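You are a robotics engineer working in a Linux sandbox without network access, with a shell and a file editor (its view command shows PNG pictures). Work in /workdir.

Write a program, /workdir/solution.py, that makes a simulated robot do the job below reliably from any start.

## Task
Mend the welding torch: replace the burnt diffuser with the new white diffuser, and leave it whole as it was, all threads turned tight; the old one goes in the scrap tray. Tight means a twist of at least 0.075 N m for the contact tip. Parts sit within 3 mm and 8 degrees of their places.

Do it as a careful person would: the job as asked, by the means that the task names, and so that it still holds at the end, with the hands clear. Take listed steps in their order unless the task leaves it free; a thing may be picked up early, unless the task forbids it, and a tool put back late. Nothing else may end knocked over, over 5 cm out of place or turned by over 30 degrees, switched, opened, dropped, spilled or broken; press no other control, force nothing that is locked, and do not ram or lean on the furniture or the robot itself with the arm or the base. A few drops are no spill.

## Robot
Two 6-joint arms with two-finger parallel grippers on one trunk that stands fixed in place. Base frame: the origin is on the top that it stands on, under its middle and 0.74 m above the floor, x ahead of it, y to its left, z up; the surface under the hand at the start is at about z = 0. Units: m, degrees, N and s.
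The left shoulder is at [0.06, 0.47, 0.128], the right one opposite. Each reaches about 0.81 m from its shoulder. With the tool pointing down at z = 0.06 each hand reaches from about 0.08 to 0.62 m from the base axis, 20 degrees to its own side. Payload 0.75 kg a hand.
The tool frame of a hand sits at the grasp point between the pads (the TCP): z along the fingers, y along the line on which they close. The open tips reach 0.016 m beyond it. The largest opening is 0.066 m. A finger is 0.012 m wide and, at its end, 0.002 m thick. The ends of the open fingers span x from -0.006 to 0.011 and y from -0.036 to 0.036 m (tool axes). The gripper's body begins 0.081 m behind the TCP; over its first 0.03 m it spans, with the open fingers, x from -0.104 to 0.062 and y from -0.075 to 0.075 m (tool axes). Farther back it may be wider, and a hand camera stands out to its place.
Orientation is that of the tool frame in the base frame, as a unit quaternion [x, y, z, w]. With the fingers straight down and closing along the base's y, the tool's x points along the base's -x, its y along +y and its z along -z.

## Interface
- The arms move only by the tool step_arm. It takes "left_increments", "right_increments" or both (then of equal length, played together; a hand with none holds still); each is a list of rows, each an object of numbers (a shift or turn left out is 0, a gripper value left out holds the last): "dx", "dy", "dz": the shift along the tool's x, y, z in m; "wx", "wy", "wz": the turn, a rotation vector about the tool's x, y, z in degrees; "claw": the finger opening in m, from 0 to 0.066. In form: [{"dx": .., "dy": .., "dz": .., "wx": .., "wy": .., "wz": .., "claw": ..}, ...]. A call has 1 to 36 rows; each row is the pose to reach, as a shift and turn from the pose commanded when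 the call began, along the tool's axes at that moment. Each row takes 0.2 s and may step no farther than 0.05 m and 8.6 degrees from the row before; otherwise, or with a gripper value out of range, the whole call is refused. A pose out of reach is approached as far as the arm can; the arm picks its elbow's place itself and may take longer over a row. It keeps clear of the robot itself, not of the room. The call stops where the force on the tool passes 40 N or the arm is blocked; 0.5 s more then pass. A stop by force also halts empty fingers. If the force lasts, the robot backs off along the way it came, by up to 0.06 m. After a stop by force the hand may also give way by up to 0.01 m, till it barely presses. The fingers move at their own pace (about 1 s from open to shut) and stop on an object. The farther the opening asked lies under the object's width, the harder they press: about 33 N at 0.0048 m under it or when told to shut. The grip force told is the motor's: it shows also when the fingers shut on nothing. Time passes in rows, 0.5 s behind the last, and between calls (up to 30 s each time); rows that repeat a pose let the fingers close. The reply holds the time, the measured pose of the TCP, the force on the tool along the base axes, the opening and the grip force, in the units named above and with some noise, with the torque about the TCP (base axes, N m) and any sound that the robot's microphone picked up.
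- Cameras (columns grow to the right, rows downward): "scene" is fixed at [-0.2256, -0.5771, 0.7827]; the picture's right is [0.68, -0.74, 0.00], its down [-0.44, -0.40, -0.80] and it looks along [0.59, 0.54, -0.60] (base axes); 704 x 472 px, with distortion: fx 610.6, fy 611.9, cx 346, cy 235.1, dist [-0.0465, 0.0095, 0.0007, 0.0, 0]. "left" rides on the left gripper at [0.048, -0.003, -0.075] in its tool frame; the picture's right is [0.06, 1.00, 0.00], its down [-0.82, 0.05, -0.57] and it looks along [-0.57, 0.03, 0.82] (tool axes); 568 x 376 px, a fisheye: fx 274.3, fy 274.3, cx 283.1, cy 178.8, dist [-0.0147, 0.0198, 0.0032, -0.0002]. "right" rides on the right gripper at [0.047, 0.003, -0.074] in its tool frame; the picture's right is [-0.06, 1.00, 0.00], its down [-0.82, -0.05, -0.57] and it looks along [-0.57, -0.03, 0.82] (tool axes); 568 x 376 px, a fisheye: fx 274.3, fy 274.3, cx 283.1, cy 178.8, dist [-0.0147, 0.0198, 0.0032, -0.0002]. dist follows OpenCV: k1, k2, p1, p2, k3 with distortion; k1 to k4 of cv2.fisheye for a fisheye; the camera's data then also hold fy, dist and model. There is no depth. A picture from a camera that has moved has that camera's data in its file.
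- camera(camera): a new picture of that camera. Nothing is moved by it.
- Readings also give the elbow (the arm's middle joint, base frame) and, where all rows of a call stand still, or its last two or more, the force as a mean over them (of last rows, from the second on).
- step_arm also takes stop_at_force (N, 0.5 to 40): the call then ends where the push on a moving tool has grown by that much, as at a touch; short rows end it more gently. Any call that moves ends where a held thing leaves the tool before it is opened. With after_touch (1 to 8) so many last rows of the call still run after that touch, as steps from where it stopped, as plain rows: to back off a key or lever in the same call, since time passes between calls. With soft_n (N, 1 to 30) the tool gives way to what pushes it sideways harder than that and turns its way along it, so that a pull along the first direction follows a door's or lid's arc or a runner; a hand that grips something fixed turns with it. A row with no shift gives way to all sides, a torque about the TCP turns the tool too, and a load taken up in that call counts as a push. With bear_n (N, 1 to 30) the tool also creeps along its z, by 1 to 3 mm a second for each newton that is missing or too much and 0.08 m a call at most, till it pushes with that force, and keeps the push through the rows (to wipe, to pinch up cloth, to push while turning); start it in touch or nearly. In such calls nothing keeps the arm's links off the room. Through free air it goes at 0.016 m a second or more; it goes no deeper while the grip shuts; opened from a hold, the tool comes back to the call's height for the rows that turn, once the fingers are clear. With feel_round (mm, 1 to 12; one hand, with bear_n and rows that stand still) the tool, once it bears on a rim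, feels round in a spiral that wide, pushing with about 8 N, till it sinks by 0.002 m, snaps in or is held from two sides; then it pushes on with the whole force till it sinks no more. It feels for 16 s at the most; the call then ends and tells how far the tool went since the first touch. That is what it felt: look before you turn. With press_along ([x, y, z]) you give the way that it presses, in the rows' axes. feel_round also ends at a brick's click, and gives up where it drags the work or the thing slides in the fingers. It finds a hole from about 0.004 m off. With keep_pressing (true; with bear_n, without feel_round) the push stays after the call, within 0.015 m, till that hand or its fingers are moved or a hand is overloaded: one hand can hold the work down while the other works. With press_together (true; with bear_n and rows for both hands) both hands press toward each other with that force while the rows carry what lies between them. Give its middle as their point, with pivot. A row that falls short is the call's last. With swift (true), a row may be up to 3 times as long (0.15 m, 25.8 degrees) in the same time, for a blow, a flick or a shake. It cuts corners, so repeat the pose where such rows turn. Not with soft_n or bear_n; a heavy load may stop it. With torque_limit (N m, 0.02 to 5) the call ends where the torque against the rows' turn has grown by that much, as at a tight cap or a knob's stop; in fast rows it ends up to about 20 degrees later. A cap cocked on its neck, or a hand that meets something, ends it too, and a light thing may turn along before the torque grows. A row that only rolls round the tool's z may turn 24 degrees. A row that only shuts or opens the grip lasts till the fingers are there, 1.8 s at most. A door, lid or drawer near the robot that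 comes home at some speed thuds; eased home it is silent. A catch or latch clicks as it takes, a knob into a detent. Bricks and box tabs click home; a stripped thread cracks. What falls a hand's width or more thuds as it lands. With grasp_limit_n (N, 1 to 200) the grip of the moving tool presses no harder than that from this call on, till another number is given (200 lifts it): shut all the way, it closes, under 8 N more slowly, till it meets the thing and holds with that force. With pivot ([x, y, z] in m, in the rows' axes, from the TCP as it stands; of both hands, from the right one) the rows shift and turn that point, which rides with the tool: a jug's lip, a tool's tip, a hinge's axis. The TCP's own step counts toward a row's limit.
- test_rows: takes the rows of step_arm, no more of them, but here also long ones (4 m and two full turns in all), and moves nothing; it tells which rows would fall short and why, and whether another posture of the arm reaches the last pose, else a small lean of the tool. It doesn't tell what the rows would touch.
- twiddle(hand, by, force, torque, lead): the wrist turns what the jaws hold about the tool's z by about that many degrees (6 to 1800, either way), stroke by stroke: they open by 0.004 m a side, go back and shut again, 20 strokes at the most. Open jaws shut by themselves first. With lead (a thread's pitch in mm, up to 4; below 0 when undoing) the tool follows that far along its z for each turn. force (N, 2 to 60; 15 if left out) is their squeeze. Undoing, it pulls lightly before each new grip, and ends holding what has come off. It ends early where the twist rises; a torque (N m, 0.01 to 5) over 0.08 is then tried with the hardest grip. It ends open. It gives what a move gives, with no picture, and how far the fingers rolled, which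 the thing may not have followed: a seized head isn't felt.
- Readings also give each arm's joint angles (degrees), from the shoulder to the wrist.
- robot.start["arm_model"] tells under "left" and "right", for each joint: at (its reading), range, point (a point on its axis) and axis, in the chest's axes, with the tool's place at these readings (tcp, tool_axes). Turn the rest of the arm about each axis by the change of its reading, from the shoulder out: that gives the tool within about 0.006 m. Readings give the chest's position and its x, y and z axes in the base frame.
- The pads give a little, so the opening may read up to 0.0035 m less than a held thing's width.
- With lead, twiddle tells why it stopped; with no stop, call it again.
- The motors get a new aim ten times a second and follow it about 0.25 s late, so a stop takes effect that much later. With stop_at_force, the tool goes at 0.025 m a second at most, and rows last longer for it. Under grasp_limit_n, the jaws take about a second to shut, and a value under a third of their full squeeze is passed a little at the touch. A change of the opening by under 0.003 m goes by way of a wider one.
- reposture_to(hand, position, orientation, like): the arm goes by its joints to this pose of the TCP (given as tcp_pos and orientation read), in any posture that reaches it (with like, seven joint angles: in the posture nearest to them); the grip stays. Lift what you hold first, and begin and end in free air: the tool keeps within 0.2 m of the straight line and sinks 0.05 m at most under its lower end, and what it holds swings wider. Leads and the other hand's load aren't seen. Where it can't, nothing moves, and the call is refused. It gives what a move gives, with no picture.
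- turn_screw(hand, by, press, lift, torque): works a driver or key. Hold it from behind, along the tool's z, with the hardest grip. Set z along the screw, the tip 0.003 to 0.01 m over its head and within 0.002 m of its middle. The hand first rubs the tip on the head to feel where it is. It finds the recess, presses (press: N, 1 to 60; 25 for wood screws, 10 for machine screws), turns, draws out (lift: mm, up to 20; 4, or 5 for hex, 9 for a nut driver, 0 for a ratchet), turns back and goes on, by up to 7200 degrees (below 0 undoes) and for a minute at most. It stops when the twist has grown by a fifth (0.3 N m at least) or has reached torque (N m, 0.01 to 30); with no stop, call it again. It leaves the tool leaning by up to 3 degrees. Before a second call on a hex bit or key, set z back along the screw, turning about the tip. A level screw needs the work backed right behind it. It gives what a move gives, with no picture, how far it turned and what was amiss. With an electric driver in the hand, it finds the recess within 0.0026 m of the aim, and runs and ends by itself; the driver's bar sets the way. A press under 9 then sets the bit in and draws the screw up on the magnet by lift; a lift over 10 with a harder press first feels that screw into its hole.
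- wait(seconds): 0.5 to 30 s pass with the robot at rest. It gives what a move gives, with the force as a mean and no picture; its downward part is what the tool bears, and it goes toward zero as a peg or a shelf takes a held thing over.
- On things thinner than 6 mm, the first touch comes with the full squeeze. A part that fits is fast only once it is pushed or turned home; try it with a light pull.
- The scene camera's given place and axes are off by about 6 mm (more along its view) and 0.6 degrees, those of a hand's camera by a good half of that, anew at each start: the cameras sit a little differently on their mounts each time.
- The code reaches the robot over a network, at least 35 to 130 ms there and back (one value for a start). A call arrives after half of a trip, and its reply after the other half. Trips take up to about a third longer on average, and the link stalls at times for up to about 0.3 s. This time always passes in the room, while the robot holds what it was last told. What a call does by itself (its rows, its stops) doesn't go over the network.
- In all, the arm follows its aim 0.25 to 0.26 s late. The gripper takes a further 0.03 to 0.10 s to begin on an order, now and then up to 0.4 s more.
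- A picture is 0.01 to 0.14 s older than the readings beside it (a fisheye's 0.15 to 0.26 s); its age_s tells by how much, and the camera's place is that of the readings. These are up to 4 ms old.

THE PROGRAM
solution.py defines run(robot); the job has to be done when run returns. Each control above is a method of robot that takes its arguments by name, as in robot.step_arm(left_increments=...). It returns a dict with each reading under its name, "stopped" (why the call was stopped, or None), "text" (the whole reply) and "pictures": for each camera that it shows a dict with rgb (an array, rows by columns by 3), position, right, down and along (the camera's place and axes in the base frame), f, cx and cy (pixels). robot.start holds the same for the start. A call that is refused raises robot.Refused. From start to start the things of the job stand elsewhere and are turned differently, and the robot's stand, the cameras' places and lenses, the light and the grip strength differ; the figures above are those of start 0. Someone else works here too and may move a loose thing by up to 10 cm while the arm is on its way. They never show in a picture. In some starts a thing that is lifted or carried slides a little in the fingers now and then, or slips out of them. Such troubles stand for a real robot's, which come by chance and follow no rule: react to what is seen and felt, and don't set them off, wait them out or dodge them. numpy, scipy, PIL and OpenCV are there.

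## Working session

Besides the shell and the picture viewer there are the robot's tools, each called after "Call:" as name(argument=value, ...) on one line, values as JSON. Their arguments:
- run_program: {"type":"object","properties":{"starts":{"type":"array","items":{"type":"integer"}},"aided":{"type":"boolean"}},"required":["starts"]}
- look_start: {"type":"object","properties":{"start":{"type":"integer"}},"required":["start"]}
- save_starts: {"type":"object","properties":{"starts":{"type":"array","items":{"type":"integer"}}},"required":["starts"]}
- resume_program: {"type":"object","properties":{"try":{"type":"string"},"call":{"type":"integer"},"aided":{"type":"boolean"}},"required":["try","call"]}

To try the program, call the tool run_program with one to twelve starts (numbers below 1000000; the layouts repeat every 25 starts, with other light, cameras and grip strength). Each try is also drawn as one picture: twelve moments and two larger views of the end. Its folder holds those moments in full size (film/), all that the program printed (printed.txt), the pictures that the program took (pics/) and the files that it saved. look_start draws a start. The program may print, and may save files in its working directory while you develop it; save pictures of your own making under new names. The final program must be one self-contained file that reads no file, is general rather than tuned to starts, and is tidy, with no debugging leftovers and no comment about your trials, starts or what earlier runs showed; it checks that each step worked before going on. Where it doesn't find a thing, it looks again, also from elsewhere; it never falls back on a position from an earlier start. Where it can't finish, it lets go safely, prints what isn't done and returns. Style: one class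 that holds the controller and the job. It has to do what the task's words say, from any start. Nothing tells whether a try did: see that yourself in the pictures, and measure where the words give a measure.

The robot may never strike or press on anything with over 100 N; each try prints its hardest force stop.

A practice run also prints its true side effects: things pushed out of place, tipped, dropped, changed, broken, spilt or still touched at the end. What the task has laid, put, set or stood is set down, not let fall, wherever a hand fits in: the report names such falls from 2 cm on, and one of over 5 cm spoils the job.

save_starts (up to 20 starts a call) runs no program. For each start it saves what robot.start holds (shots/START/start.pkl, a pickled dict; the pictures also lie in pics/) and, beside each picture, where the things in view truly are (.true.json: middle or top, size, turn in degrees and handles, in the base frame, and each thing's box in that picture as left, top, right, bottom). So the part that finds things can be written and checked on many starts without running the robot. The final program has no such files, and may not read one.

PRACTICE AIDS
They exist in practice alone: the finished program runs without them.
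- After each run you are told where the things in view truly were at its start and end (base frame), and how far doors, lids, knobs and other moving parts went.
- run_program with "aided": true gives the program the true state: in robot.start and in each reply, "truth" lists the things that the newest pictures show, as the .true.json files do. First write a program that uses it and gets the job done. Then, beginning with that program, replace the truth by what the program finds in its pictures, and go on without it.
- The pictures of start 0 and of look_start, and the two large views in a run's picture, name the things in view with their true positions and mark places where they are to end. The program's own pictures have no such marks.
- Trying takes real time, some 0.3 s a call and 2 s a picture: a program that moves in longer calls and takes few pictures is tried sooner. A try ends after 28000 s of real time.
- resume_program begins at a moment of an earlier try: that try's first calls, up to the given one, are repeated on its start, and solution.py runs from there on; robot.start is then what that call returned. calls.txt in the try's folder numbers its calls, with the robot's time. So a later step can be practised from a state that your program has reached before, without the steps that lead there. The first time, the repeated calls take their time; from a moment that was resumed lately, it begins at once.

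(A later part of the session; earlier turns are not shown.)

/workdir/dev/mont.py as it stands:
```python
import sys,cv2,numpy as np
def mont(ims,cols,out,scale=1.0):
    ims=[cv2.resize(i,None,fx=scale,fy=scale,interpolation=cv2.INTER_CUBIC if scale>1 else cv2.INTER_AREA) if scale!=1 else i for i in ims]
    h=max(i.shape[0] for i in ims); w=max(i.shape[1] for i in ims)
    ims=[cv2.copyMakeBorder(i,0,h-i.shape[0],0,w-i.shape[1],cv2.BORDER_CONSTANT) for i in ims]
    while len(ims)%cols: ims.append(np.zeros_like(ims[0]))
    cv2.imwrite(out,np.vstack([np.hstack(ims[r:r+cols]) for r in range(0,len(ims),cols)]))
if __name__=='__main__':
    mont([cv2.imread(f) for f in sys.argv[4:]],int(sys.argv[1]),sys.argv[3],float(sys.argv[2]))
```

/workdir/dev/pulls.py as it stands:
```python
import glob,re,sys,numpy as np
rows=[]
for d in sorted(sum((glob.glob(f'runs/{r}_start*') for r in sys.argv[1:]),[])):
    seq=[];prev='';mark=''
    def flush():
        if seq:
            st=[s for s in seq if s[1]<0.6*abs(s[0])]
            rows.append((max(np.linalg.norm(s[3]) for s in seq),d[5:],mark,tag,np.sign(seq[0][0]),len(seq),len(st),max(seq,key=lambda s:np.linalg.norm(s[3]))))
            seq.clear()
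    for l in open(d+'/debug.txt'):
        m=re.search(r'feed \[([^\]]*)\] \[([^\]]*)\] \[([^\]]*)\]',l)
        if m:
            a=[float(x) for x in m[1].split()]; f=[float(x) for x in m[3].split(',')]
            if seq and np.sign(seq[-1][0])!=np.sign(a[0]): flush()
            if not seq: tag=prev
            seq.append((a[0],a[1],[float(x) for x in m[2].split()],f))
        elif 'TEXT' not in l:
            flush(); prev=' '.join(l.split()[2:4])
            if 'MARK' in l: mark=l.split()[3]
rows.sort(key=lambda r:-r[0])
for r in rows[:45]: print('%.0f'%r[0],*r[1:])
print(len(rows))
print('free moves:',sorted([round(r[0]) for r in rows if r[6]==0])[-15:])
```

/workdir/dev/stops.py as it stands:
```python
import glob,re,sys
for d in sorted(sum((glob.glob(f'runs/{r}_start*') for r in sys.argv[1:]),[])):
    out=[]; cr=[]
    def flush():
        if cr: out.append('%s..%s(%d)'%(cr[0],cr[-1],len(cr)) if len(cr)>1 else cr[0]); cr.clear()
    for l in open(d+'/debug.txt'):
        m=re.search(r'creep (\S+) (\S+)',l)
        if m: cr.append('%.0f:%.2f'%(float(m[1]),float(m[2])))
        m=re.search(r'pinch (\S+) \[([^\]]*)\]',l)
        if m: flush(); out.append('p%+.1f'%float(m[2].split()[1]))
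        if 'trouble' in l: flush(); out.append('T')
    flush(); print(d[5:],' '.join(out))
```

Call:
run_program(starts=[94,119,144,99,122,108,84,85,86,87,88,89])

```text
start 94: the program ran to its end; ended at 766 s after 489 calls; force stops 0; side effects: none; picture: runs/044_start94/film.png
truly, at the start (base frame, m): white diffuser middle [0.264, 0.22, 0.012], turned -4.0 degrees; contact tip middle [0.36, 0.05, 0.163], turned -90.0 degrees; gas nozzle middle [0.36, 0.05, 0.145], turned -90.0 degrees; torch scrap top [0.31, -0.19, 0.004], turned -90.0 degrees; scrap tray middle [0.31, -0.19, 0.015], turned -90.0 degrees; torch leaflet middle [0.55, 0.161, 0.133], turned -91.0 degrees
truly, at the end (base frame, m): white diffuser middle [0.36, 0.05, 0.137], turned -120.0 degrees; contact tip middle [0.36, 0.05, 0.163], turned 131.0 degrees; gas nozzle middle [0.36, 0.05, 0.145], turned -66.0 degrees; burnt diffuser middle [0.311, -0.189, 0.016], turned 39.0 degrees; torch scrap top [0.31, -0.19, 0.004], turned -90.0 degrees; scrap tray middle [0.31, -0.19, 0.015], turned -90.0 degrees
Trouble: the right arm was stopped
The torch is mended.

start 119: the program ran to its end; ended at 736 s after 511 calls; force stops 0; side effects: none; picture: runs/044_start119/film.png
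truly, at the start (base frame, m): white diffuser middle [0.264, 0.22, 0.012], turned -4.0 degrees; contact tip middle [0.36, 0.05, 0.163], turned -90.0 degrees; gas nozzle middle [0.36, 0.05, 0.145], turned -90.0 degrees; torch scrap top [0.31, -0.19, 0.004], turned -90.0 degrees; scrap tray middle [0.31, -0.19, 0.015], turned -90.0 degrees; torch leaflet middle [0.55, 0.161, 0.133], turned -91.0 degrees
truly, at the end (base frame, m): contact tip middle [0.36, 0.05, 0.163], turned 147.0 degrees; gas nozzle middle [0.361, 0.049, 0.145], turned -88.0 degrees; burnt diffuser middle [0.311, -0.19, 0.016], turned -101.0 degrees; torch scrap top [0.31, -0.19, 0.004], turned -90.0 degrees; scrap tray middle [0.31, -0.19, 0.015], turned -90.0 degrees
Trouble: the new diffuser is no longer where it was
The torch is mended.

start 144: the program ran to its end; ended at 753 s after 491 calls; force stops 0; side effects: none; picture: runs/044_start144/film.png
truly, at the start (base frame, m): white diffuser middle [0.264, 0.22, 0.012], turned -4.0 degrees; gas nozzle middle [0.36, 0.05, 0.145], turned -90.0 degrees; torch scrap top [0.31, -0.19, 0.004], turned -90.0 degrees; torch leaflet middle [0.55, 0.161, 0.133], turned -91.0 degrees; scrap tray middle [0.31, -0.19, 0.015], turned -90.0 degrees
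truly, at the end (base frame, m): white diffuser middle [0.36, 0.05, 0.137], turned -137.0 degrees; contact tip middle [0.36, 0.05, 0.163], turned 150.0 degrees; gas nozzle middle [0.36, 0.051, 0.145], turned -63.0 degrees; burnt diffuser middle [0.31, -0.19, 0.016], turned 22.0 degrees; torch scrap top [0.31, -0.19, 0.004], turned -90.0 degrees; scrap tray middle [0.31, -0.19, 0.015], turned -90.0 degrees
Trouble: the right arm was stopped
The torch is mended.

start 99: the program ran to its end; ended at 666 s after 459 calls; force stops 0; side effects: none; picture: runs/044_start99/film.png
truly, at the start (base frame, m): white diffuser middle [0.387, 0.251, 0.012], turned -161.0 degrees; contact tip middle [0.36, 0.05, 0.163], turned -90.0 degrees; gas nozzle middle [0.36, 0.05, 0.145], turned -90.0 degrees; torch scrap top [0.31, -0.19, 0.004], turned -90.0 degrees; scrap tray middle [0.31, -0.19, 0.015], turned -90.0 degrees; torch leaflet middle [0.528, 0.017, 0.133], turned -86.0 degrees
truly, at the end (base frame, m): contact tip middle [0.36, 0.05, 0.163], turned 144.0 degrees; gas nozzle middle [0.361, 0.049, 0.145], turned -100.0 degrees; burnt diffuser middle [0.309, -0.189, 0.016], turned 111.0 degrees; torch scrap top [0.31, -0.19, 0.004], turned -90.0 degrees; scrap tray middle [0.31, -0.19, 0.015], turned -90.0 degrees
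The torch is mended.

start 122: the program ran to its end; ended at 755 s after 491 calls; force stops 1, the hardest at 60 N; side effects: none; picture: runs/044_start122/film.png
truly, at the start (base frame, m): white diffuser middle [0.165, 0.305, 0.012], turned -153.0 degrees; gas nozzle middle [0.26, 0.15, 0.145], turned -90.0 degrees; torch scrap top [0.21, -0.09, 0.004], turned -90.0 degrees; torch leaflet middle [0.52, 0.217, 0.133], turned -94.0 degrees
truly, at the end (base frame, m): contact tip middle [0.26, 0.15, 0.163], turned 150.0 degrees; gas nozzle middle [0.26, 0.15, 0.145], turned -93.0 degrees; burnt diffuser middle [0.211, -0.088, 0.016], turned -49.0 degrees; torch scrap top [0.21, -0.09, 0.004], turned -90.0 degrees; torch leaflet middle [0.52, 0.217, 0.133], turned -94.0 degrees
Trouble: the fingers missed the new diffuser
The torch is mended.

start 108: the program ran to its end; ended at 624 s after 417 calls; force stops 0; side effects: none; picture: runs/044_start108/film.png
truly, at the start (base frame, m): white diffuser middle [0.332, 0.058, 0.012], turned 23.0 degrees; contact tip middle [0.26, 0.05, 0.163], turned -90.0 degrees; gas nozzle middle [0.26, 0.05, 0.145], turned -90.0 degrees; torch scrap top [0.21, -0.19, 0.004], turned -90.0 degrees; torch leaflet middle [0.468, 0.172, 0.133], turned -87.0 degrees; scrap tray middle [0.21, -0.19, 0.015], turned -90.0 degrees
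truly, at the end (base frame, m): contact tip middle [0.26, 0.05, 0.163], turned 150.0 degrees; gas nozzle middle [0.26, 0.049, 0.145], turned -71.0 degrees; burnt diffuser middle [0.209, -0.189, 0.016], turned -89.0 degrees; torch scrap top [0.21, -0.19, 0.004], turned -90.0 degrees; scrap tray middle [0.21, -0.19, 0.015], turned -90.0 degrees
The torch is mended.

start 84: the program ran to its end; ended at 755 s after 545 calls; force stops 0; side effects: none; picture: runs/044_start84/film.png
truly, at the start (base frame, m): white diffuser middle [0.33, 0.161, 0.012], turned -126.0 degrees; contact tip middle [0.31, 0.0, 0.163], turned -90.0 degrees; gas nozzle middle [0.31, 0.0, 0.145], turned -90.0 degrees; torch scrap top [0.26, -0.24, 0.004], turned -90.0 degrees; torch leaflet middle [0.488, -0.003, 0.133], turned -95.0 degrees; scrap tray middle [0.26, -0.24, 0.015], turned -90.0 degrees
truly, at the end (base frame, m): white diffuser middle [0.31, 0.0, 0.137], turned -117.0 degrees; contact tip middle [0.31, 0.0, 0.163], turned 150.0 degrees; gas nozzle middle [0.31, 0.0, 0.145], turned -95.0 degrees; burnt diffuser middle [0.26, -0.24, 0.016], turned -59.0 degrees; torch scrap top [0.26, -0.24, 0.004], turned -90.0 degrees; scrap tray middle [0.26, -0.24, 0.015], turned -90.0 degrees
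Trouble: the tip doesn't go on
The torch is mended.

start 85: the program ran to its end; ended at 687 s after 476 calls; force stops 0; side effects: none; picture: runs/044_start85/film.png
truly, at the start (base frame, m): white diffuser middle [0.215, 0.283, 0.026], turned 80.0 degrees; contact tip middle [0.26, 0.05, 0.163], turned -90.0 degrees; gas nozzle middle [0.26, 0.05, 0.145], turned -90.0 degrees; torch scrap top [0.21, -0.19, 0.004], turned -90.0 degrees; torch leaflet middle [0.474, -0.041, 0.133], turned -100.0 degrees; scrap tray middle [0.21, -0.19, 0.015], turned -90.0 degrees
truly, at the end (base frame, m): contact tip middle [0.26, 0.05, 0.163], turned 149.0 degrees; gas nozzle middle [0.26, 0.05, 0.145], turned -87.0 degrees; burnt diffuser middle [0.21, -0.19, 0.016], turned -110.0 degrees; torch scrap top [0.21, -0.19, 0.004], turned -90.0 degrees; scrap tray middle [0.21, -0.19, 0.015], turned -90.0 degrees
The torch is mended.

start 86: the program ran to its end; ended at 610 s after 409 calls; force stops 0; side effects: none; picture: runs/044_start86/film.png
truly, at the start (base frame, m): white diffuser middle [0.132, 0.126, 0.012], turned -156.0 degrees; contact tip middle [0.21, 0.05, 0.163], turned -90.0 degrees; gas nozzle middle [0.21, 0.05, 0.145], turned -90.0 degrees; torch scrap top [0.16, -0.19, 0.004], turned -90.0 degrees; torch leaflet middle [0.385, -0.041, 0.133], turned -94.0 degrees; scrap tray middle [0.16, -0.19, 0.015], turned -90.0 degrees
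truly, at the end (base frame, m): contact tip middle [0.21, 0.05, 0.163], turned 150.0 degrees; gas nozzle middle [0.21, 0.05, 0.146], turned -77.0 degrees; burnt diffuser middle [0.158, -0.188, 0.016], turned -77.0 degrees; torch scrap top [0.16, -0.19, 0.004], turned -90.0 degrees; scrap tray middle [0.16, -0.19, 0.015], turned -90.0 degrees
The torch is mended.

start 87: the program ran to its end; ended at 657 s after 455 calls; force stops 0; side effects: none; picture: runs/044_start87/film.png
truly, at the start (base frame, m): white diffuser middle [0.438, 0.155, 0.012], turned -164.0 degrees; contact tip middle [0.36, 0.1, 0.163], turned -90.0 degrees; gas nozzle middle [0.36, 0.1, 0.145], turned -90.0 degrees; torch scrap top [0.31, -0.14, 0.004], turned -90.0 degrees; torch leaflet middle [0.635, 0.038, 0.133], turned -95.0 degrees
truly, at the end (base frame, m): contact tip middle [0.36, 0.1, 0.163], turned 122.0 degrees; gas nozzle middle [0.36, 0.1, 0.145], turned -93.0 degrees; burnt diffuser middle [0.311, -0.136, 0.016], turned -141.0 degrees; torch scrap top [0.31, -0.14, 0.004], turned -90.0 degrees; scrap tray middle [0.31, -0.14, 0.015], turned -90.0 degrees
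The torch is mended.

start 88: the program ran to its end; ended at 668 s after 454 calls; force stops 0; side effects: none; picture: runs/044_start88/film.png
truly, at the start (base frame, m): white diffuser middle [0.349, 0.047, 0.012], turned -129.0 degrees; contact tip middle [0.26, 0.0, 0.163], turned -90.0 degrees; gas nozzle middle [0.26, 0.0, 0.145], turned -90.0 degrees; torch scrap top [0.21, -0.24, 0.004], turned -90.0 degrees; scrap tray middle [0.21, -0.24, 0.015], turned -90.0 degrees; torch leaflet middle [0.506, 0.097, 0.133], turned -90.0 degrees
truly, at the end (base frame, m): white diffuser middle [0.26, 0.0, 0.137], turned -102.0 degrees; gas nozzle middle [0.26, 0.0, 0.145], turned -96.0 degrees; burnt diffuser middle [0.212, -0.239, 0.016], turned -101.0 degrees; torch scrap top [0.21, -0.24, 0.004], turned -90.0 degrees; scrap tray middle [0.21, -0.24, 0.015], turned -90.0 degrees
The torch is mended.

start 89: the program ran to its end; ended at 719 s after 499 calls; force stops 0; side effects: none; picture: runs/044_start89/film.png
truly, at the start (base frame, m): white diffuser middle [0.257, 0.003, 0.02], turned 95.0 degrees; contact tip middle [0.26, 0.1, 0.163], turned -90.0 degrees; gas nozzle middle [0.26, 0.1, 0.145], turned -90.0 degrees; torch scrap top [0.21, -0.14, 0.004], turned -90.0 degrees; torch leaflet middle [0.429, 0.115, 0.133], turned -93.0 degrees
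truly, at the end (base frame, m): contact tip middle [0.26, 0.1, 0.163], turned 124.0 degrees; gas nozzle middle [0.26, 0.099, 0.146], turned -100.0 degrees; burnt diffuser middle [0.21, -0.137, 0.016], turned -99.0 degrees; torch scrap top [0.21, -0.14, 0.004], turned -90.0 degrees; scrap tray middle [0.21, -0.14, 0.015], turned -90.0 degrees
The torch is mended.
```

```bash
cd /workdir; python3 dev/stops.py 044; python3 dev/pulls.py 044 | head -12; awk '/MARK surveyed/{f=1} /MARK nozzle/{f=0} f' runs/044_start122/debug.txt | grep -v locate | cut -c1-260 | head -90
```

```text
044_start108 p+0.0 p-0.6 p+0.1 115:0.12..124:0.31(6)
044_start119 T p+0.0 p+0.4 p+0.6 p+0.0 127:0.39
044_start122 T p+0.5 p-0.3 p+0.2 120:0.17..125:0.28(4)
044_start144 T p-0.2 117:0.19..124:0.30(5)
044_start84 T p-0.5 p-0.0 p+0.1 118:0.17..124:0.26(4)
044_start85 p-0.4 p-0.5 p-0.4 p-0.2 p-0.2 p-0.1 117:0.17..125:0.31(5)
044_start86 p+0.1 p+0.3 p+0.1 116:0.15..124:0.24(5)
044_start87 p-0.0 p+0.1 114:0.13..152:0.39(7)
044_start88 p-0.3 p-0.4 p-0.5 p-0.4 p+0.3 p-0.1 128:0.32
044_start89 p-0.7 p-0.2 p-0.5 p-0.3 p+0.3 p+0.3 p-0.5 p-0.7 210:0.21..212:0.27(2) p-0.3 p+0.4 p-0.1 p-0.4 p+0.1 120:0.33
044_start94 T p+0.2 p+0.6 p+0.2 p-0.4 p-0.4 p-0.6 143:0.40
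044_start99 p+0.1 p-0.0 132:0.34
29 044_start94 nozzle grip nozzle 1.0 8 8 (10.0, 0.3, [1.1, 2.4], [11.32, 19.9, -17.33])
26 044_start85 new settle [ -1.0 12 4 (-3.0, 0.0, [0.7, 0.3], [-9.21, -22.0, 11.11])
26 044_start144 nozzle grip nozzle 1.0 7 7 (10.0, 0.2, [0.3, 0.6], [11.13, 19.93, -12.38])
22 044_start87 new settle [-0.68 -1.0 15 8 (-3.0, -0.0, [0.1, 0.1], [-10.27, -18.06, 8.09])
22 044_start84 screw settle [-0.69 -1.0 3 2 (-3.0, 0.3, [-1.2, 1.3], [10.33, -18.2, 5.49])
21 044_start99 screw wind 120 1.0 1 1 (4.0, 0.1, [-0.1, 0.1], [-6.75, 10.75, -17.31])
21 044_start144 screw wind 120 1.0 1 1 (4.0, 0.1, [0.1, -0.1], [-7.18, 10.62, -16.58])
21 044_start84 screw wind 120 1.0 1 1 (4.0, 0.2, [-0.1, 0.1], [-6.11, 10.94, -16.7])
20 044_start144 close settle [-0.33 -1.0 23 13 (-4.0, 0.2, [0.5, -2.2], [0.32, -0.77, 20.29])
19 044_start84 new settle [-0.08 -1.0 14 6 (-3.0, 0.0, [0.3, -0.1], [-6.94, -11.8, 13.38])
19 044_start84 nozzle grip nozzle 1.0 12 3 (10.0, 2.3, [1.1, 1.9], [-3.5, -6.33, -17.64])
19 044_start85 old settle [-0.31 -1.0 10 6 (-3.0, 0.1, [-0.4, -1.7], [-5.03, -6.9, 17.03])
[33 78s] MARK surveyed call 33 cpu 17
[33 78s] carry new diffuser left -15 3.15 [-133.    5.    0.]
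[33 78s] travel left 0 1 0.85 1.0 [ 48.  -9. 138.  13.  64.  33.]
[36 107s] refine left 241 247 0 0 [-0.03 -0.11  0.11] [-0.2 -3.1  0.4]
[36 107s] LOOK 9 left True tcp [-93.4 139.3  54.3] err [ 7.8 -0.  -0.  -1.5 -1.3  4.2]
[36 107s] search new diffuser [(0.53, [-92.0, 159.0]), (0.26, [-88.0, 186.0]), (0.25, [-78.0, 130.0]), (0.22, [-93.0, 88.0]), (0.23, [-78.0, 233.0])]
[36 107s] search new diffuser [(0.63, [-89.0, 168.0]), (0.25, [-96.0, 196.0]), (0.31, [-74.0, 245.0]), (0.23, [-102.0, 83.0]), (0.32, [-77.0, 114.0])]
[36 107s] spotted new diffuser 0.88 [-95.2 155.4  -0.4] [ 0. -0.  1.]
[36 107s]    settle [0.56 0.26 0.2 ] [ 0.8  -0.21  0.59]
[37 109s]    feed [-12.   12.   20.9] [-0.6 -0.5] [1.06, -0.8, 3.78]
[38 110s]    feed [-12.   13.    7.9] [ 0.2 -1.8] [1.04, -0.65, 3.85]
[39 112s]    feed [-7.9  6.4  1.6] [-0.9 -0.1] [0.99, -0.39, 7.31]
[40 113s]    feed [-1.6  0.8  0.7] [-0.3  0.3] [1.38, 0.75, 15.17]
[40 113s]    settle [-0.06  0.1  -0.15] [-0.34  0.25 -0.73]
[41 113s]   TEXT step_arm stopped in row 1 (left hand): the force on the tool passed its limit at 60 N (the readings are from after the stop); the commanded pose is now the measured one ['stopped in row 1 (left hand): the force on the tool passed its limit at 
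[43 115s] grip new diffuser 0.0497
[43 115s] trouble the fingers missed the new diffuser
[46 118s]    feed [12.  12.3 32.7] [-0.1 -0.3] [-0.51, 0.15, -5.96]
[47 120s]    feed [12.  12.4 20.3] [ 0.3 -1. ] [-0.56, 0.22, -5.79]
[48 121s]    feed [12.  11.9  8.5] [-0.1  0.2] [-0.05, 0.37, -5.64]
[49 122s]    feed [ 8.5  9.5 -1.1] [0. 0.] [0.05, 0.17, -5.81]
[52 125s] travel left 0 0 0.85 1.0 [ 63. -33. 117.   2.  98.  59.]
[55 128s] refine left 271 292 0 0 [-0.07  0.01  0.  ] [ 1.   0.1 -0.2]
[55 128s] LOOK 10 left True tcp [-124.2  157.4  248.5] err [ 7.8 -0.1 -0.1 -1.5 -1.1  4.1]
[55 128s] search new diffuser [(0.67, [-93.0, 155.0]), (0.49, [-81.0, 245.0]), (0.47, [-80.0, 266.0]), (0.5, [-76.0, 199.0]), (0.34, [-78.0, 129.0])]
[55 128s] search new diffuser [(0.51, [-103.0, 155.0]), (0.45, [-73.0, 237.0]), (0.4, [-72.0, 190.0]), (0.42, [-73.0, 121.0]), (0.23, [-29.0, 50.0])]
[55 128s] tour new diffuser 0.88 [-95.3 155.4  -0.3]
[55 128s] carry new diffuser left 15 2.52 [-133.    5.    0.]
[55 128s] travel left 0 0 0.85 0.74 [ 76. -24. 145. -16.  59.  85.]
[58 157s] refine left 316 328 0 0 [-0.01 -0.14 -0.08] [-0.5 -0.6 -0.2]
[58 157s] LOOK 11 left True tcp [-111.1  137.6   81.7] err [ 7.9 -0.1 -0.2 -1.6 -1.1  4.2]
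[58 157s] search new diffuser [(0.51, [-91.0, 156.0]), (0.27, [-56.0, 78.0]), (0.31, [-79.0, 199.0]), (0.32, [-83.0, 246.0]), (0.29, [-79.0, 261.0])]
[58 157s] search new diffuser [(0.38, [-93.0, 169.0]), (0.33, [-90.0, 235.0]), (0.33, [-80.0, 213.0]), (0.26, [-61.0, 67.0]), (0.3, [-89.0, 256.0])]
[58 157s] spotted new diffuser 1.04 [-95.4 155.2  -0.1] [-0.  0.  1.]
[58 157s]    settle [ 0.52 -0.24  0.02] [ 1.09  0.72 -1.06]
[59 160s]    feed [-12.   11.4  49.9] [10.9  0.7] [-0.85, -0.23, 4.42]
[60 161s]    feed [-12.   13.5  36.4] [ 9.7 -0.3] [-0.58, -0.43, 3.92]
[61 162s]    feed [-12.   11.2  25.2] [5.8 1. ] [-0.72, -0.49, 4.33]
[62 163s]    feed [-12.   11.1  14.1] [ 4.2 -1.2] [-0.77, -1.39, 3.87]
[63 165s]    feed [-12.   12.8   1.3] [-0.2  0.1] [-0.7, -1.01, 3.97]
[64 166s]    feed [-1.3  1.8 -0.5] [-0.2 -0.9] [-0.85, 3.55, 1.44]
[64 166s]    settle [-0.3   0.15 -0.62] [-0.2  -0.91  0.44]
[65 167s]    settle [ 0.08  0.12 -0.07] [0.25 0.81 0.31]
[66 168s]    settle [ 0.08  0.14 -0.07] [0.15 0.82 0.23]
[67 169s]    settle [ 0.08  0.36 -0.65] [-0.28  0.5   0.09]
[68 171s] grip new diffuser 0.0173
[69 172s]    feed [10. 10. 50.] [-12.4  -1. ] [1.84, -2.41, -5.5]
[70 173s]    feed [10.  10.1 39.9] [-9.2 -1.3] [0.91, -0.17, -6.49]
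[71 174s]    feed [10.  11.5 28.4] [-7.8  0.1] [1.16, -0.29, -5.94]
[72 176s]    feed [10.  10.5 18. ] [-3.9  0.3] [0.96, -0.2, -6.29]
[73 177s]    feed [10.  11.2  6.8] [-1.5 -0.6] [1.0, -0.57, -5.96]
[74 178s]    feed [ 6.8  7.8 -1.1] [0.9 0.8] [1.13, -0.51, -6.11]
[74 178s] travel left 0 0 0.85 0.77 [ 76.  -5. 133.   3.  39.  -8.]
[77 182s] refine left 91 109 0 2 [ 0.1   0.06 -0.05] [-0.8 -0.9 -1.7]
[77 182s] LOOK 12 left True tcp [-134.5    8.7   57.4] err [ 7.9 -0.3 -0.  -1.6 -1.1  4.3]
[77 182s]    settle [-0.1   0.01 -0.09] [ 1.37 -3.51 -0.21]
[78 184s]    settle [-0.    0.02 -0.11] [-0.32  0.12 -0.34]
[79 185s]    feed [-12.   12.2  15.7] [-0.1  1.1] [-0.1, 0.74, 2.8]
[80 186s]    feed [-12.   10.8   4.8] [-0.7 -0.7] [1.13, -0.64, 3.54]
[81 188s]    feed [-4.8  5.2 -0.4] [ 0.8 -0.2] [0.59, -1.14, 3.79]
[82 189s]    feed [-3.   2.7 10.9] [-0.2  0.6] [1.09, -1.23, 3.76]
[83 190s]    feed [-3.   2.8  8.1] [0.3 0.8] [-0.87, 3.35, 4.68]
[84 191s]    feed [-3.   0.2  7.9] [-0.5  2. ] [-1.24, 5.2, 10.76]
[87 194s]    feed [15.  14.2 19.3] [-0.1 -0.8] [0.0, 0.73, -5.54]
[88 196s]    feed [15.  14.5  4.8] [ 0.9 -0.3] [-0.44, 0.15, -5.87]
[89 197s]    feed [ 4.8  5.  -0.2] [-0.2 -0.4] [-0.1, -0.07, -5.72]
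[91 198s] refine left 89 106 0 0 [-0.03  0.   -0.  ] [-0.2  0.2 -0.2]
[91 198s] LOOK 13 left True tcp [-132.6    3.1   58.2] err [ 8.  -0.3 -0.  -1.6 -1.1  4.3]
[91 198s] search new diffuser [(0.51, [-133.0, -1.0]), (0.21, [-93.0, -23.0]), (0.42, [-134.0, 4.0]), (0.17, [-156.0, -35.0]), (0.15, [-56.0, -30.0])]
[91 198s] search new diffuser [(0.5, [-131.0, 14.0]), (0.19, [-99.0, -6.0]), (0.48, [-144.0, -7.0]), (0.18, [-98.0, -30.0]), (0.16, [-155.0, -25.0])]
[91 198s] spotted new diffuser 1.04 [-133.1    3.7    0.2] [-0.  0.  1.]
```

View /workdir/runs/044_start122/film.png

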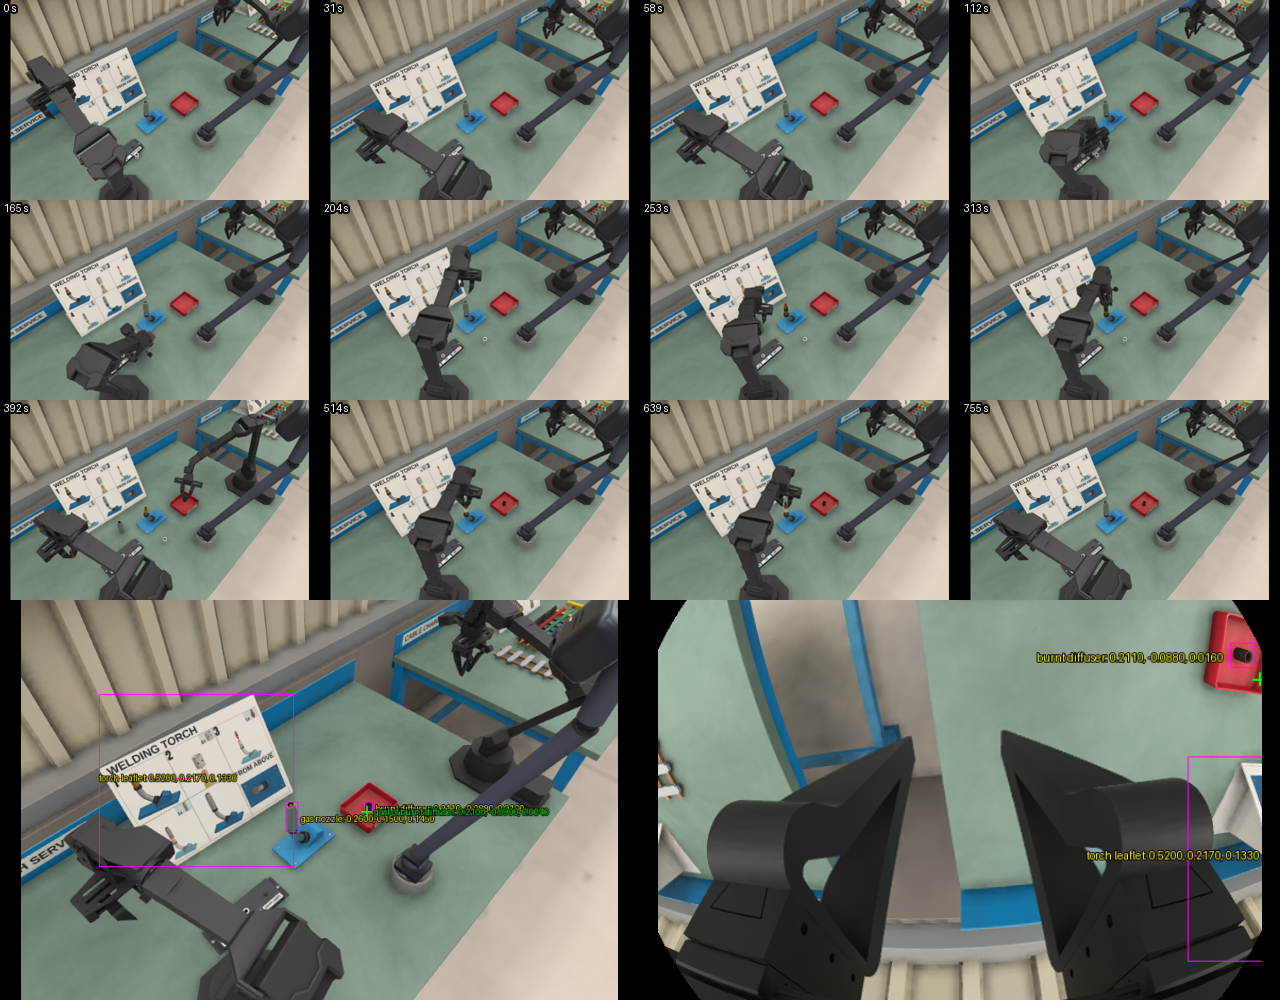

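```bash
cd /workdir && cat src/d_plan.py; awk '/MARK surveyed/{f=1} /MARK nozzle/{f=0} f' runs/040_start72/debug.txt | grep -v locate | cut -c1-200 | head -24;  awk '/MARK surveyed/{f=1} /MARK nozzle/{f=0} f' runs/041_start97/debug.txt | grep -v locate | cut -c1-200 | head -20
```

```text
    # ---- Planning ----

    def distances(self, points, ignore=(), only=SHAPES):
        """How far each point is, at least, from the nearest known thing."""
        nearest = np.full(len(points), np.inf)
        for name, place in self.places.items():
            if name in only and name not in ignore:
                nearest = np.minimum(nearest, outside(SHAPES[name], apply(inv(place), points)))
        return nearest

    def body(self, arm, q, opening):
        """Points of the hand and the forearm, each with its radius and the room that it should have."""
        pose, _, joints = self.forward(arm, q + arm.error[:6])
        hand, room = hand_points(opening)
        elbow, wrist, flange = joints[2], joints[4], apply(pose, (0, 0, -0.14))
        links = np.vstack([np.linspace(elbow, wrist, 12), np.linspace(wrist, flange, 4)])
        points = apply(frame(arm.error[12:]) @ arm.base, np.vstack([apply(pose, hand), links]))
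        return points, np.r_[0 * room, [0.04] * len(links)], np.r_[room, [0.02] * len(links)]

    def clearance(self, arm, q, opening, ignore=(), passing=False, load=None):
        """The smallest ratio of room had to room wanted. A passing hand wants more, also for what it holds."""
        points, radii, room = self.body(arm, q, opening)
        name, grasp = load or (passing and arm.part, arm.grasp)
        if name:
            held = apply(self.pose(arm, q) @ grasp, SHAPES[name][0].points[::2])
            points, radii = np.vstack([points, held]), np.r_[radii, np.zeros(len(held))]
            room = np.r_[room, np.full(len(held), 0.002)]
        nearest = np.minimum(self.distances(points, ignore), points[:, 2])
        in_tool = apply(inv(self.pose(arm, q)), points)
        for angles in (q + arm.error[:6], q):  # the robot itself guards its body by the angles as they are read
            nearest = np.minimum(nearest, outside(TRUNK + arm.stand, apply(self.forward(arm, angles)[0], in_tool)))
        ratio = ((nearest - radii) / (room + 0.012 * passing)).min()
        if passing:
            other = self.other(arm)
            there, thick, _ = self.body(other, self.joints(other), self.opening(other))
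            ratio = min(ratio, (cdist(points[::3], there[::3]) - radii[::3, None] - thick[::3]).min() / 0.04)
        return ratio

    @staticmethod
    def grasp_for(name, lean):
        """A part's pose in the tool's frame when it is gripped with the fingers leaning to its axis."""
        return frame(PARTS[name].pad) @ inv(tool((0, 0, PARTS[name].hold), 0, lean))

    @staticmethod
    def on_torch(place):
        return norm(place[:2, 3]) < 0.008 and place[2, 3] > 0.09

    def can_slide(self, name, place):
        """Tells whether a loose part could be slid to a place without meeting anything or falling off an edge."""
        part = PARTS[name]
        middle = apply(place, UP * part.length / 2)
        below = middle - UP * (0.003 + (part.width if lies(place) else part.length) / 2)
        foot = below + [(x, y, 0) for x, y in product((-0.003, 0.003), repeat=2)]
        borne = below[2] < 0.002 or (self.distances(foot, only=("base", "tray")) < 0).all()
        return borne and self.distances(middle[None], [name])[0] > part.width / 2 - 0.002

    def access(self, arm, name, place, grasp, taking, roll=None, budget=np.inf):
        """The cheapest way for an arm to take a part from a place or to put it there, or None.

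        Gives the place turned to suit, the tool's pose there, its opening, the shift that takes it away
        and its joint angles after that shift. Where room is short, a loose part is taken off centre or askew,
        so that the closing fingers draw it in, or is drawn away along the fingers rather than straight up."""
        part, standing, on_torch = PARTS[name], not lies(place), self.on_torch(place)
        loose, ignore = taking and not on_torch, [name] + [n for n in PARTS if on_torch and self.seated(n)]
        turns = [spin(angle) for angle in (range(0, 360, 60 if name == TIP else 10) if standing else (90, 270))]
        if name in (OLD, NEW) and not standing:
            turns += [frame((0, 0, part.length)) @ spin(180, 1) @ turn for turn in turns]
        off_table = frame(UP * (0 if standing else 0.0195 - part.pad[2] - part.width / 2))
        height = part.length - part.hold + 0.024 if standing else 0.035
        height = max(height, on_torch * (part.entry - place[2, 3]))
        asides = (0, -0.004, 0.004, -0.009, 0.009, -0.016, 0.016) if loose else (0,)
        skews = (0, -18, 18, -35, 35) if loose and not standing else (0,)

        def cramp(room):
            return 3 * max(0, 1.2 - room) + 15 * max(0, 0.4 - room) if room > 0.2 else np.inf

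        best = None
        for skew, aside in product(skews, asides):
            opening, options = part.width + SPARE + 2 * abs(aside) + 0.0004 * abs(skew), []
            hand, wanted = hand_points(opening)
            clumsy = 40 * abs(aside) + abs(skew) / 25
            skewed = frame(UP * part.hold) @ spin(skew, 0) @ frame(-UP * part.hold)
            for turned in (place @ turn @ skewed for turn in turns if clumsy < budget and opening < 0.066):
                pose = off_table @ turned @ inv(grasp) @ frame((0, aside, 0))
                reachable = pose[2, 2] < -0.4 and norm(apply(pose, WRIST) - self.shoulder(arm)) < REACH
                if reachable and (not clumsy or self.can_slide(name, inv(off_table) @ pose @ grasp)):
                    points = apply(pose, hand)
                    least = cramp((np.minimum(self.distances(points, ignore), points[:, 2]) / wanted).min())
                    q = self.solve(arm, pose) if clumsy + least < budget else None
                    if q is not None:
                        strain = clumsy + 0.3 * abs(q[3]) + max(0, 0.6 - q[2]) + max(0, 0.6 - q[4])
                        strain += 0.05 * q[5] ** 2 if roll is None else (q[5] - np.radians(roll)) ** 2
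                        options.append((strain, least, turned, pose, q, UP * height))
                        options += [(strain + 0.6, least, turned, pose, q, -0.06 * pose[:3, 2])] * loose
            for cost, least, turned, pose, q, away in sorted(options, key=lambda option: sum(option[:2])):
                if cost + least >= budget:
                    break
                path = [frame(away * share) @ pose for share in np.linspace(0, 1, 5)]
                path = [self.solve(arm, self.within_reach(arm, p, part.pad) if name == TIP else p, q) for p in path]
                if all(q is not None for q in path):
                    rooms = [self.clearance(arm, q, opening, ignore) for q in path]
                    rooms += [self.clearance(arm, q, part.width, ignore, load=(name, grasp)) for q in path[1:] if loose]
                    cost += cramp(min(rooms)) + sum(0.6 * np.exp(-4 * norm(path[-1] - bad) ** 2) for bad in arm.shunned)
                    if cost < budget:
                        budget, best = cost, SimpleNamespace(
                            cost=cost, place=turned, pose=pose, opening=opening, away=away, hover=path[-1])
        return best

    def plan(self, arms, name, source=None, goal=None):
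        """The arm and the grasp that best take a part from one place to another, or None."""
        best = SimpleNamespace(cost=np.inf)
        for lean, arm in product(LEANS, arms):
            cost, grasp = abs(lean) / 60, self.grasp_for(name, lean)
            for place in (place for place in (goal, source) if place is not None):
                budget = best.cost - cost if cost < best.cost else 0
                access = budget and self.access(arm, name, place, grasp, place is source, budget=budget)
                cost += access.cost if access else np.inf
            if cost < best.cost:
                best = SimpleNamespace(cost=cost, arm=arm, grasp=grasp, lean=lean)
        return best if best.cost < np.inf else None

    def free_spots(self, name, near, lying):
        """Places on the table with room all round for a part to stand, then to lie, the nearest to a point first."""
        grid = product(np.arange(0.13, 0.46, 0.03), np.arange(-0.36, 0.37, 0.03), [0.01])
        spots = apply(self.arms[0].base, list(grid))
        room = np.minimum(self.distances(spots, [name]), norm(spots[:, :2], axis=1) - 0.05)
        room = np.min([room] + [norm((spots - self.shoulder(arm))[:, :2], axis=1) - 0.16 for arm in self.arms], axis=0)
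        apart = np.minimum(self.distances(spots, [name], only=[n for n in PARTS if not self.seated(n)]), 0.16)
        order = np.argsort(norm((spots - near)[:, :2], axis=1) - 2 * np.minimum(room, 0.08) - 2 * apart)
        spots = [frame(spots[i] * [1, 1, 0]) for i in order if room[i] > 0.045][:60]
        laid = [spot @ spin(heading) @ LYING[name] for spot in spots[:40:4] for heading in range(0, 360, 45)]
        return spots * (name != TIP or not lying) + laid * bool(lying)

[23 52s] MARK surveyed call 23 cpu 14
[23 52s] carry new diffuser left -25 3.98 [-133.    7.    0.]
[23 52s] travel right 0 0 0.85 1.0 [  8. -33. 115.   4.  99.  12.]
[24 88s] travel left 0 0 0.85 1.0 [ 43.  -3. 135.  15.  72.  22.]
[27 92s] refine left 198 208 0 0 [ 0.02 -0.08  0.22] [ 0.5 -2.4 -0.6]
[27 92s] LOOK 6 left True tcp [-93.5 149.7  55. ] err [ 7.3  0.1 -0.1 -1.4 -1.1  3.3]
[27 92s] search new diffuser [(0.67, [-94.0, 155.0]), (0.23, [-91.0, 184.0]), (0.26, [-72.0, 252.0]), (0.3, [-75.0, 130.0]), (0.18, [-104.0, 115.0])]
[27 92s] search new diffuser [(0.53, [-103.0, 146.0]), (0.24, [-78.0, 179.0]), (0.23, [-72.0, 218.0]), (0.31, [-95.0, 156.0]), (0.24, [-76.0, 266.0])]
[27 92s] spotted new diffuser 0.86 [-95.3 155.2   0.1] [0. 0. 1.]
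[27 92s]    settle [0.44 0.77 0.37] [ 2.5   0.69 -0.47]
[28 94s]    settle [ 0.37  0.08 -1.25] [ 1.07 -0.16  1.36]
[29 96s]    feed [-12.   11.1  21. ] [0.5 1.4] [-1.57, 2.43, 2.12]
[30 97s]    feed [-12.   11.2   9.8] [-0.5  0.8] [1.09, -1.49, 3.63]
[31 98s]    feed [-9.8  6.4  3.4] [-0.5  0.1] [1.5, -0.58, 17.86]
[32 100s]    feed [-3.4  0.3  3.2] [-0.5  0.4] [1.99, 2.24, 33.28]
[32 100s]    settle [ 0.03  0.27 -0.66] [-0.51  0.36 -3.15]
[33 100s]   TEXT step_arm stopped in row 3 (left hand): the force on the tool passed its limit at 42 N (the readings are from after the stop); the commanded pose is now the measured one ['stops so far
[34 100s]   TEXT reposture_to None ['stops so far: 1, the hardest at 42 N']
[35 101s]   TEXT reposture_to None ['stops so far: 1, the hardest at 42 N']
[35 102s] trouble the left arm was stopped
[36 102s]   TEXT wait None ['stops so far: 1, the hardest at 42 N']
[37 103s]   TEXT step_arm None ['stops so far: 1, the hardest at 42 N']
[38 104s]   TEXT step_arm None ['stops so far: 1, the hardest at 42 N']
[38 105s]    feed [12.  12.4 32.6] [-1.6  0.3] [-0.04, 0.43, -5.47]
[23 54s] MARK surveyed call 23 cpu 17
[23 54s] carry new diffuser left 15 3.08 [-133.    7.    0.]
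[23 54s] travel right 0 0 0.85 1.0 [ 11. -33. 115.   4.  99.  12.]
[24 89s] travel left 0 0 0.85 0.56 [ 77. -26. 147. -16.  58.  81.]
[27 93s] refine left 280 294 0 0 [ 0.08 -0.32  0.15] [ 1.2 -2.5 -1.5]
[27 93s] LOOK 6 left True tcp [-114.2  140.3   81.1] err [ 7.4  0.1 -0.1 -1.4 -1.5  3.7]
[27 93s] search new diffuser [(0.35, [-94.0, 156.0]), (0.27, [-77.0, 201.0]), (0.23, [-64.0, 76.0]), (0.25, [-76.0, 233.0]), (0.2, [-80.0, 126.0])]
[27 93s] search new diffuser [(0.28, [-79.0, 191.0]), (0.39, [-89.0, 146.0]), (0.27, [-85.0, 259.0]), (0.22, [-49.0, 76.0]), (0.2, [-80.0, 129.0])]
[27 93s] spotted new diffuser 1.01 [-94.8 155.3  -0.9] [-0. -0.  1.]
[27 93s]    settle [ 0.6  -0.26  0.1 ] [ 3.28 -0.5  -1.28]
[28 96s]    settle [-0.01  0.52  0.23] [-0.05 -0.3   1.37]
[29 97s]    feed [-12.   11.2  47.5] [12.7 -0. ] [-0.69, -0.4, 4.34]
[30 98s]    feed [-12.   11.5  35.9] [ 8.8 -0.1] [-0.99, -0.82, 4.19]
[31 99s]    feed [-12.   13.7  22.3] [ 4.2 -1. ] [-0.35, -1.04, 3.95]
[32 100s]    feed [-12.   11.4  10.8] [2.  0.5] [-0.4, -0.85, 4.3]
[33 101s]    feed [-10.8  11.9  -1.1] [ 0.  -1.1] [0.09, -0.19, 3.69]
[33 101s]    settle [-0.09  0.23 -0.68] [ 0.03 -1.06  1.15]
[34 103s]    settle [0.4  0.42 0.15] [ 0.08  0.61 -1.36]
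[35 104s] grip new diffuser 0.017
[36 105s]    feed [10.  11.5 48.5] [-13.5   2. ] [2.71, -4.3, -4.05]
```

```bash
cd /workdir && ls runs/044_start122/pics | head -30; cat dev/lib.py | head -60
```

```text
000_left.json
000_left.png
000_right.json
000_right.png
000_scene.json
000_scene.png
008_left.json
008_left.png
012_left.json
012_left.png
016_left.json
016_left.png
022_right.json
022_right.png
026_right.json
026_right.png
030_right.json
030_right.png
036_left.json
036_left.png
040_left.json
040_left.png
044_left.json
044_left.png
048_left.json
048_left.png
070_left.json
070_left.png
074_left.json
074_left.png
import sys; sys.path.insert(0,'/workdir/dev')
import pickle, time
from build import source
exec(source())
from cam import start, truth
from mont import mont
np.set_printoptions(precision=4, suppress=True, linewidth=220)
class Off(TorchRepair):
    quiet=False
    def note(self,*w):
        if not self.quiet: print(*w)
def blank(i):
    return Off(SimpleNamespace(start=start(i)))
def overlay(v,pic,scale=2,box=None,names=None):
    things=v.in_view(pic['camera'])
    im=cv2.resize(pic['rgb'][...,::-1],None,fx=scale,fy=scale,interpolation=cv2.INTER_CUBIC)
    E=v.expected_edges(pic,things,{n:p for n,_,p in things})
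    uv=v.project(pic,E[:,:3])
    for p,o in zip(uv,E[:,3:5]):
        c=(p+.5)*scale-.5; cv2.line(im,tuple(np.int32(c.round())),tuple(np.int32((c+o*scale*.7).round())),(0,0,255),1)
    cs,_=cv2.findContours(cv2.resize(np.uint8(pic['hidden']),None,fx=scale,fy=scale,interpolation=cv2.INTER_NEAREST),cv2.RETR_LIST,cv2.CHAIN_APPROX_NONE); cv2.drawContours(im,cs,-1,(0,160,0),1)
    return im if box is None else im[box[1]*scale:box[3]*scale,box[0]*scale:box[2]*scale]
def restore(e,when='after'):
    v=Off.__new__(Off); v.random=np.random.default_rng(0); v.now=e['now']; v.last_seen={}; v.handled=set(PARTS); v.__dict__.update({k:x for k,x in pickle.loads(e[when]).items() if k!="seated"})
    arm=[a for a in v.arms if a.name==e['hand']][0]; pic=v.develop(arm,e['pic']); pic['camera']=v.camera(arm)
    return v,arm,pic
```

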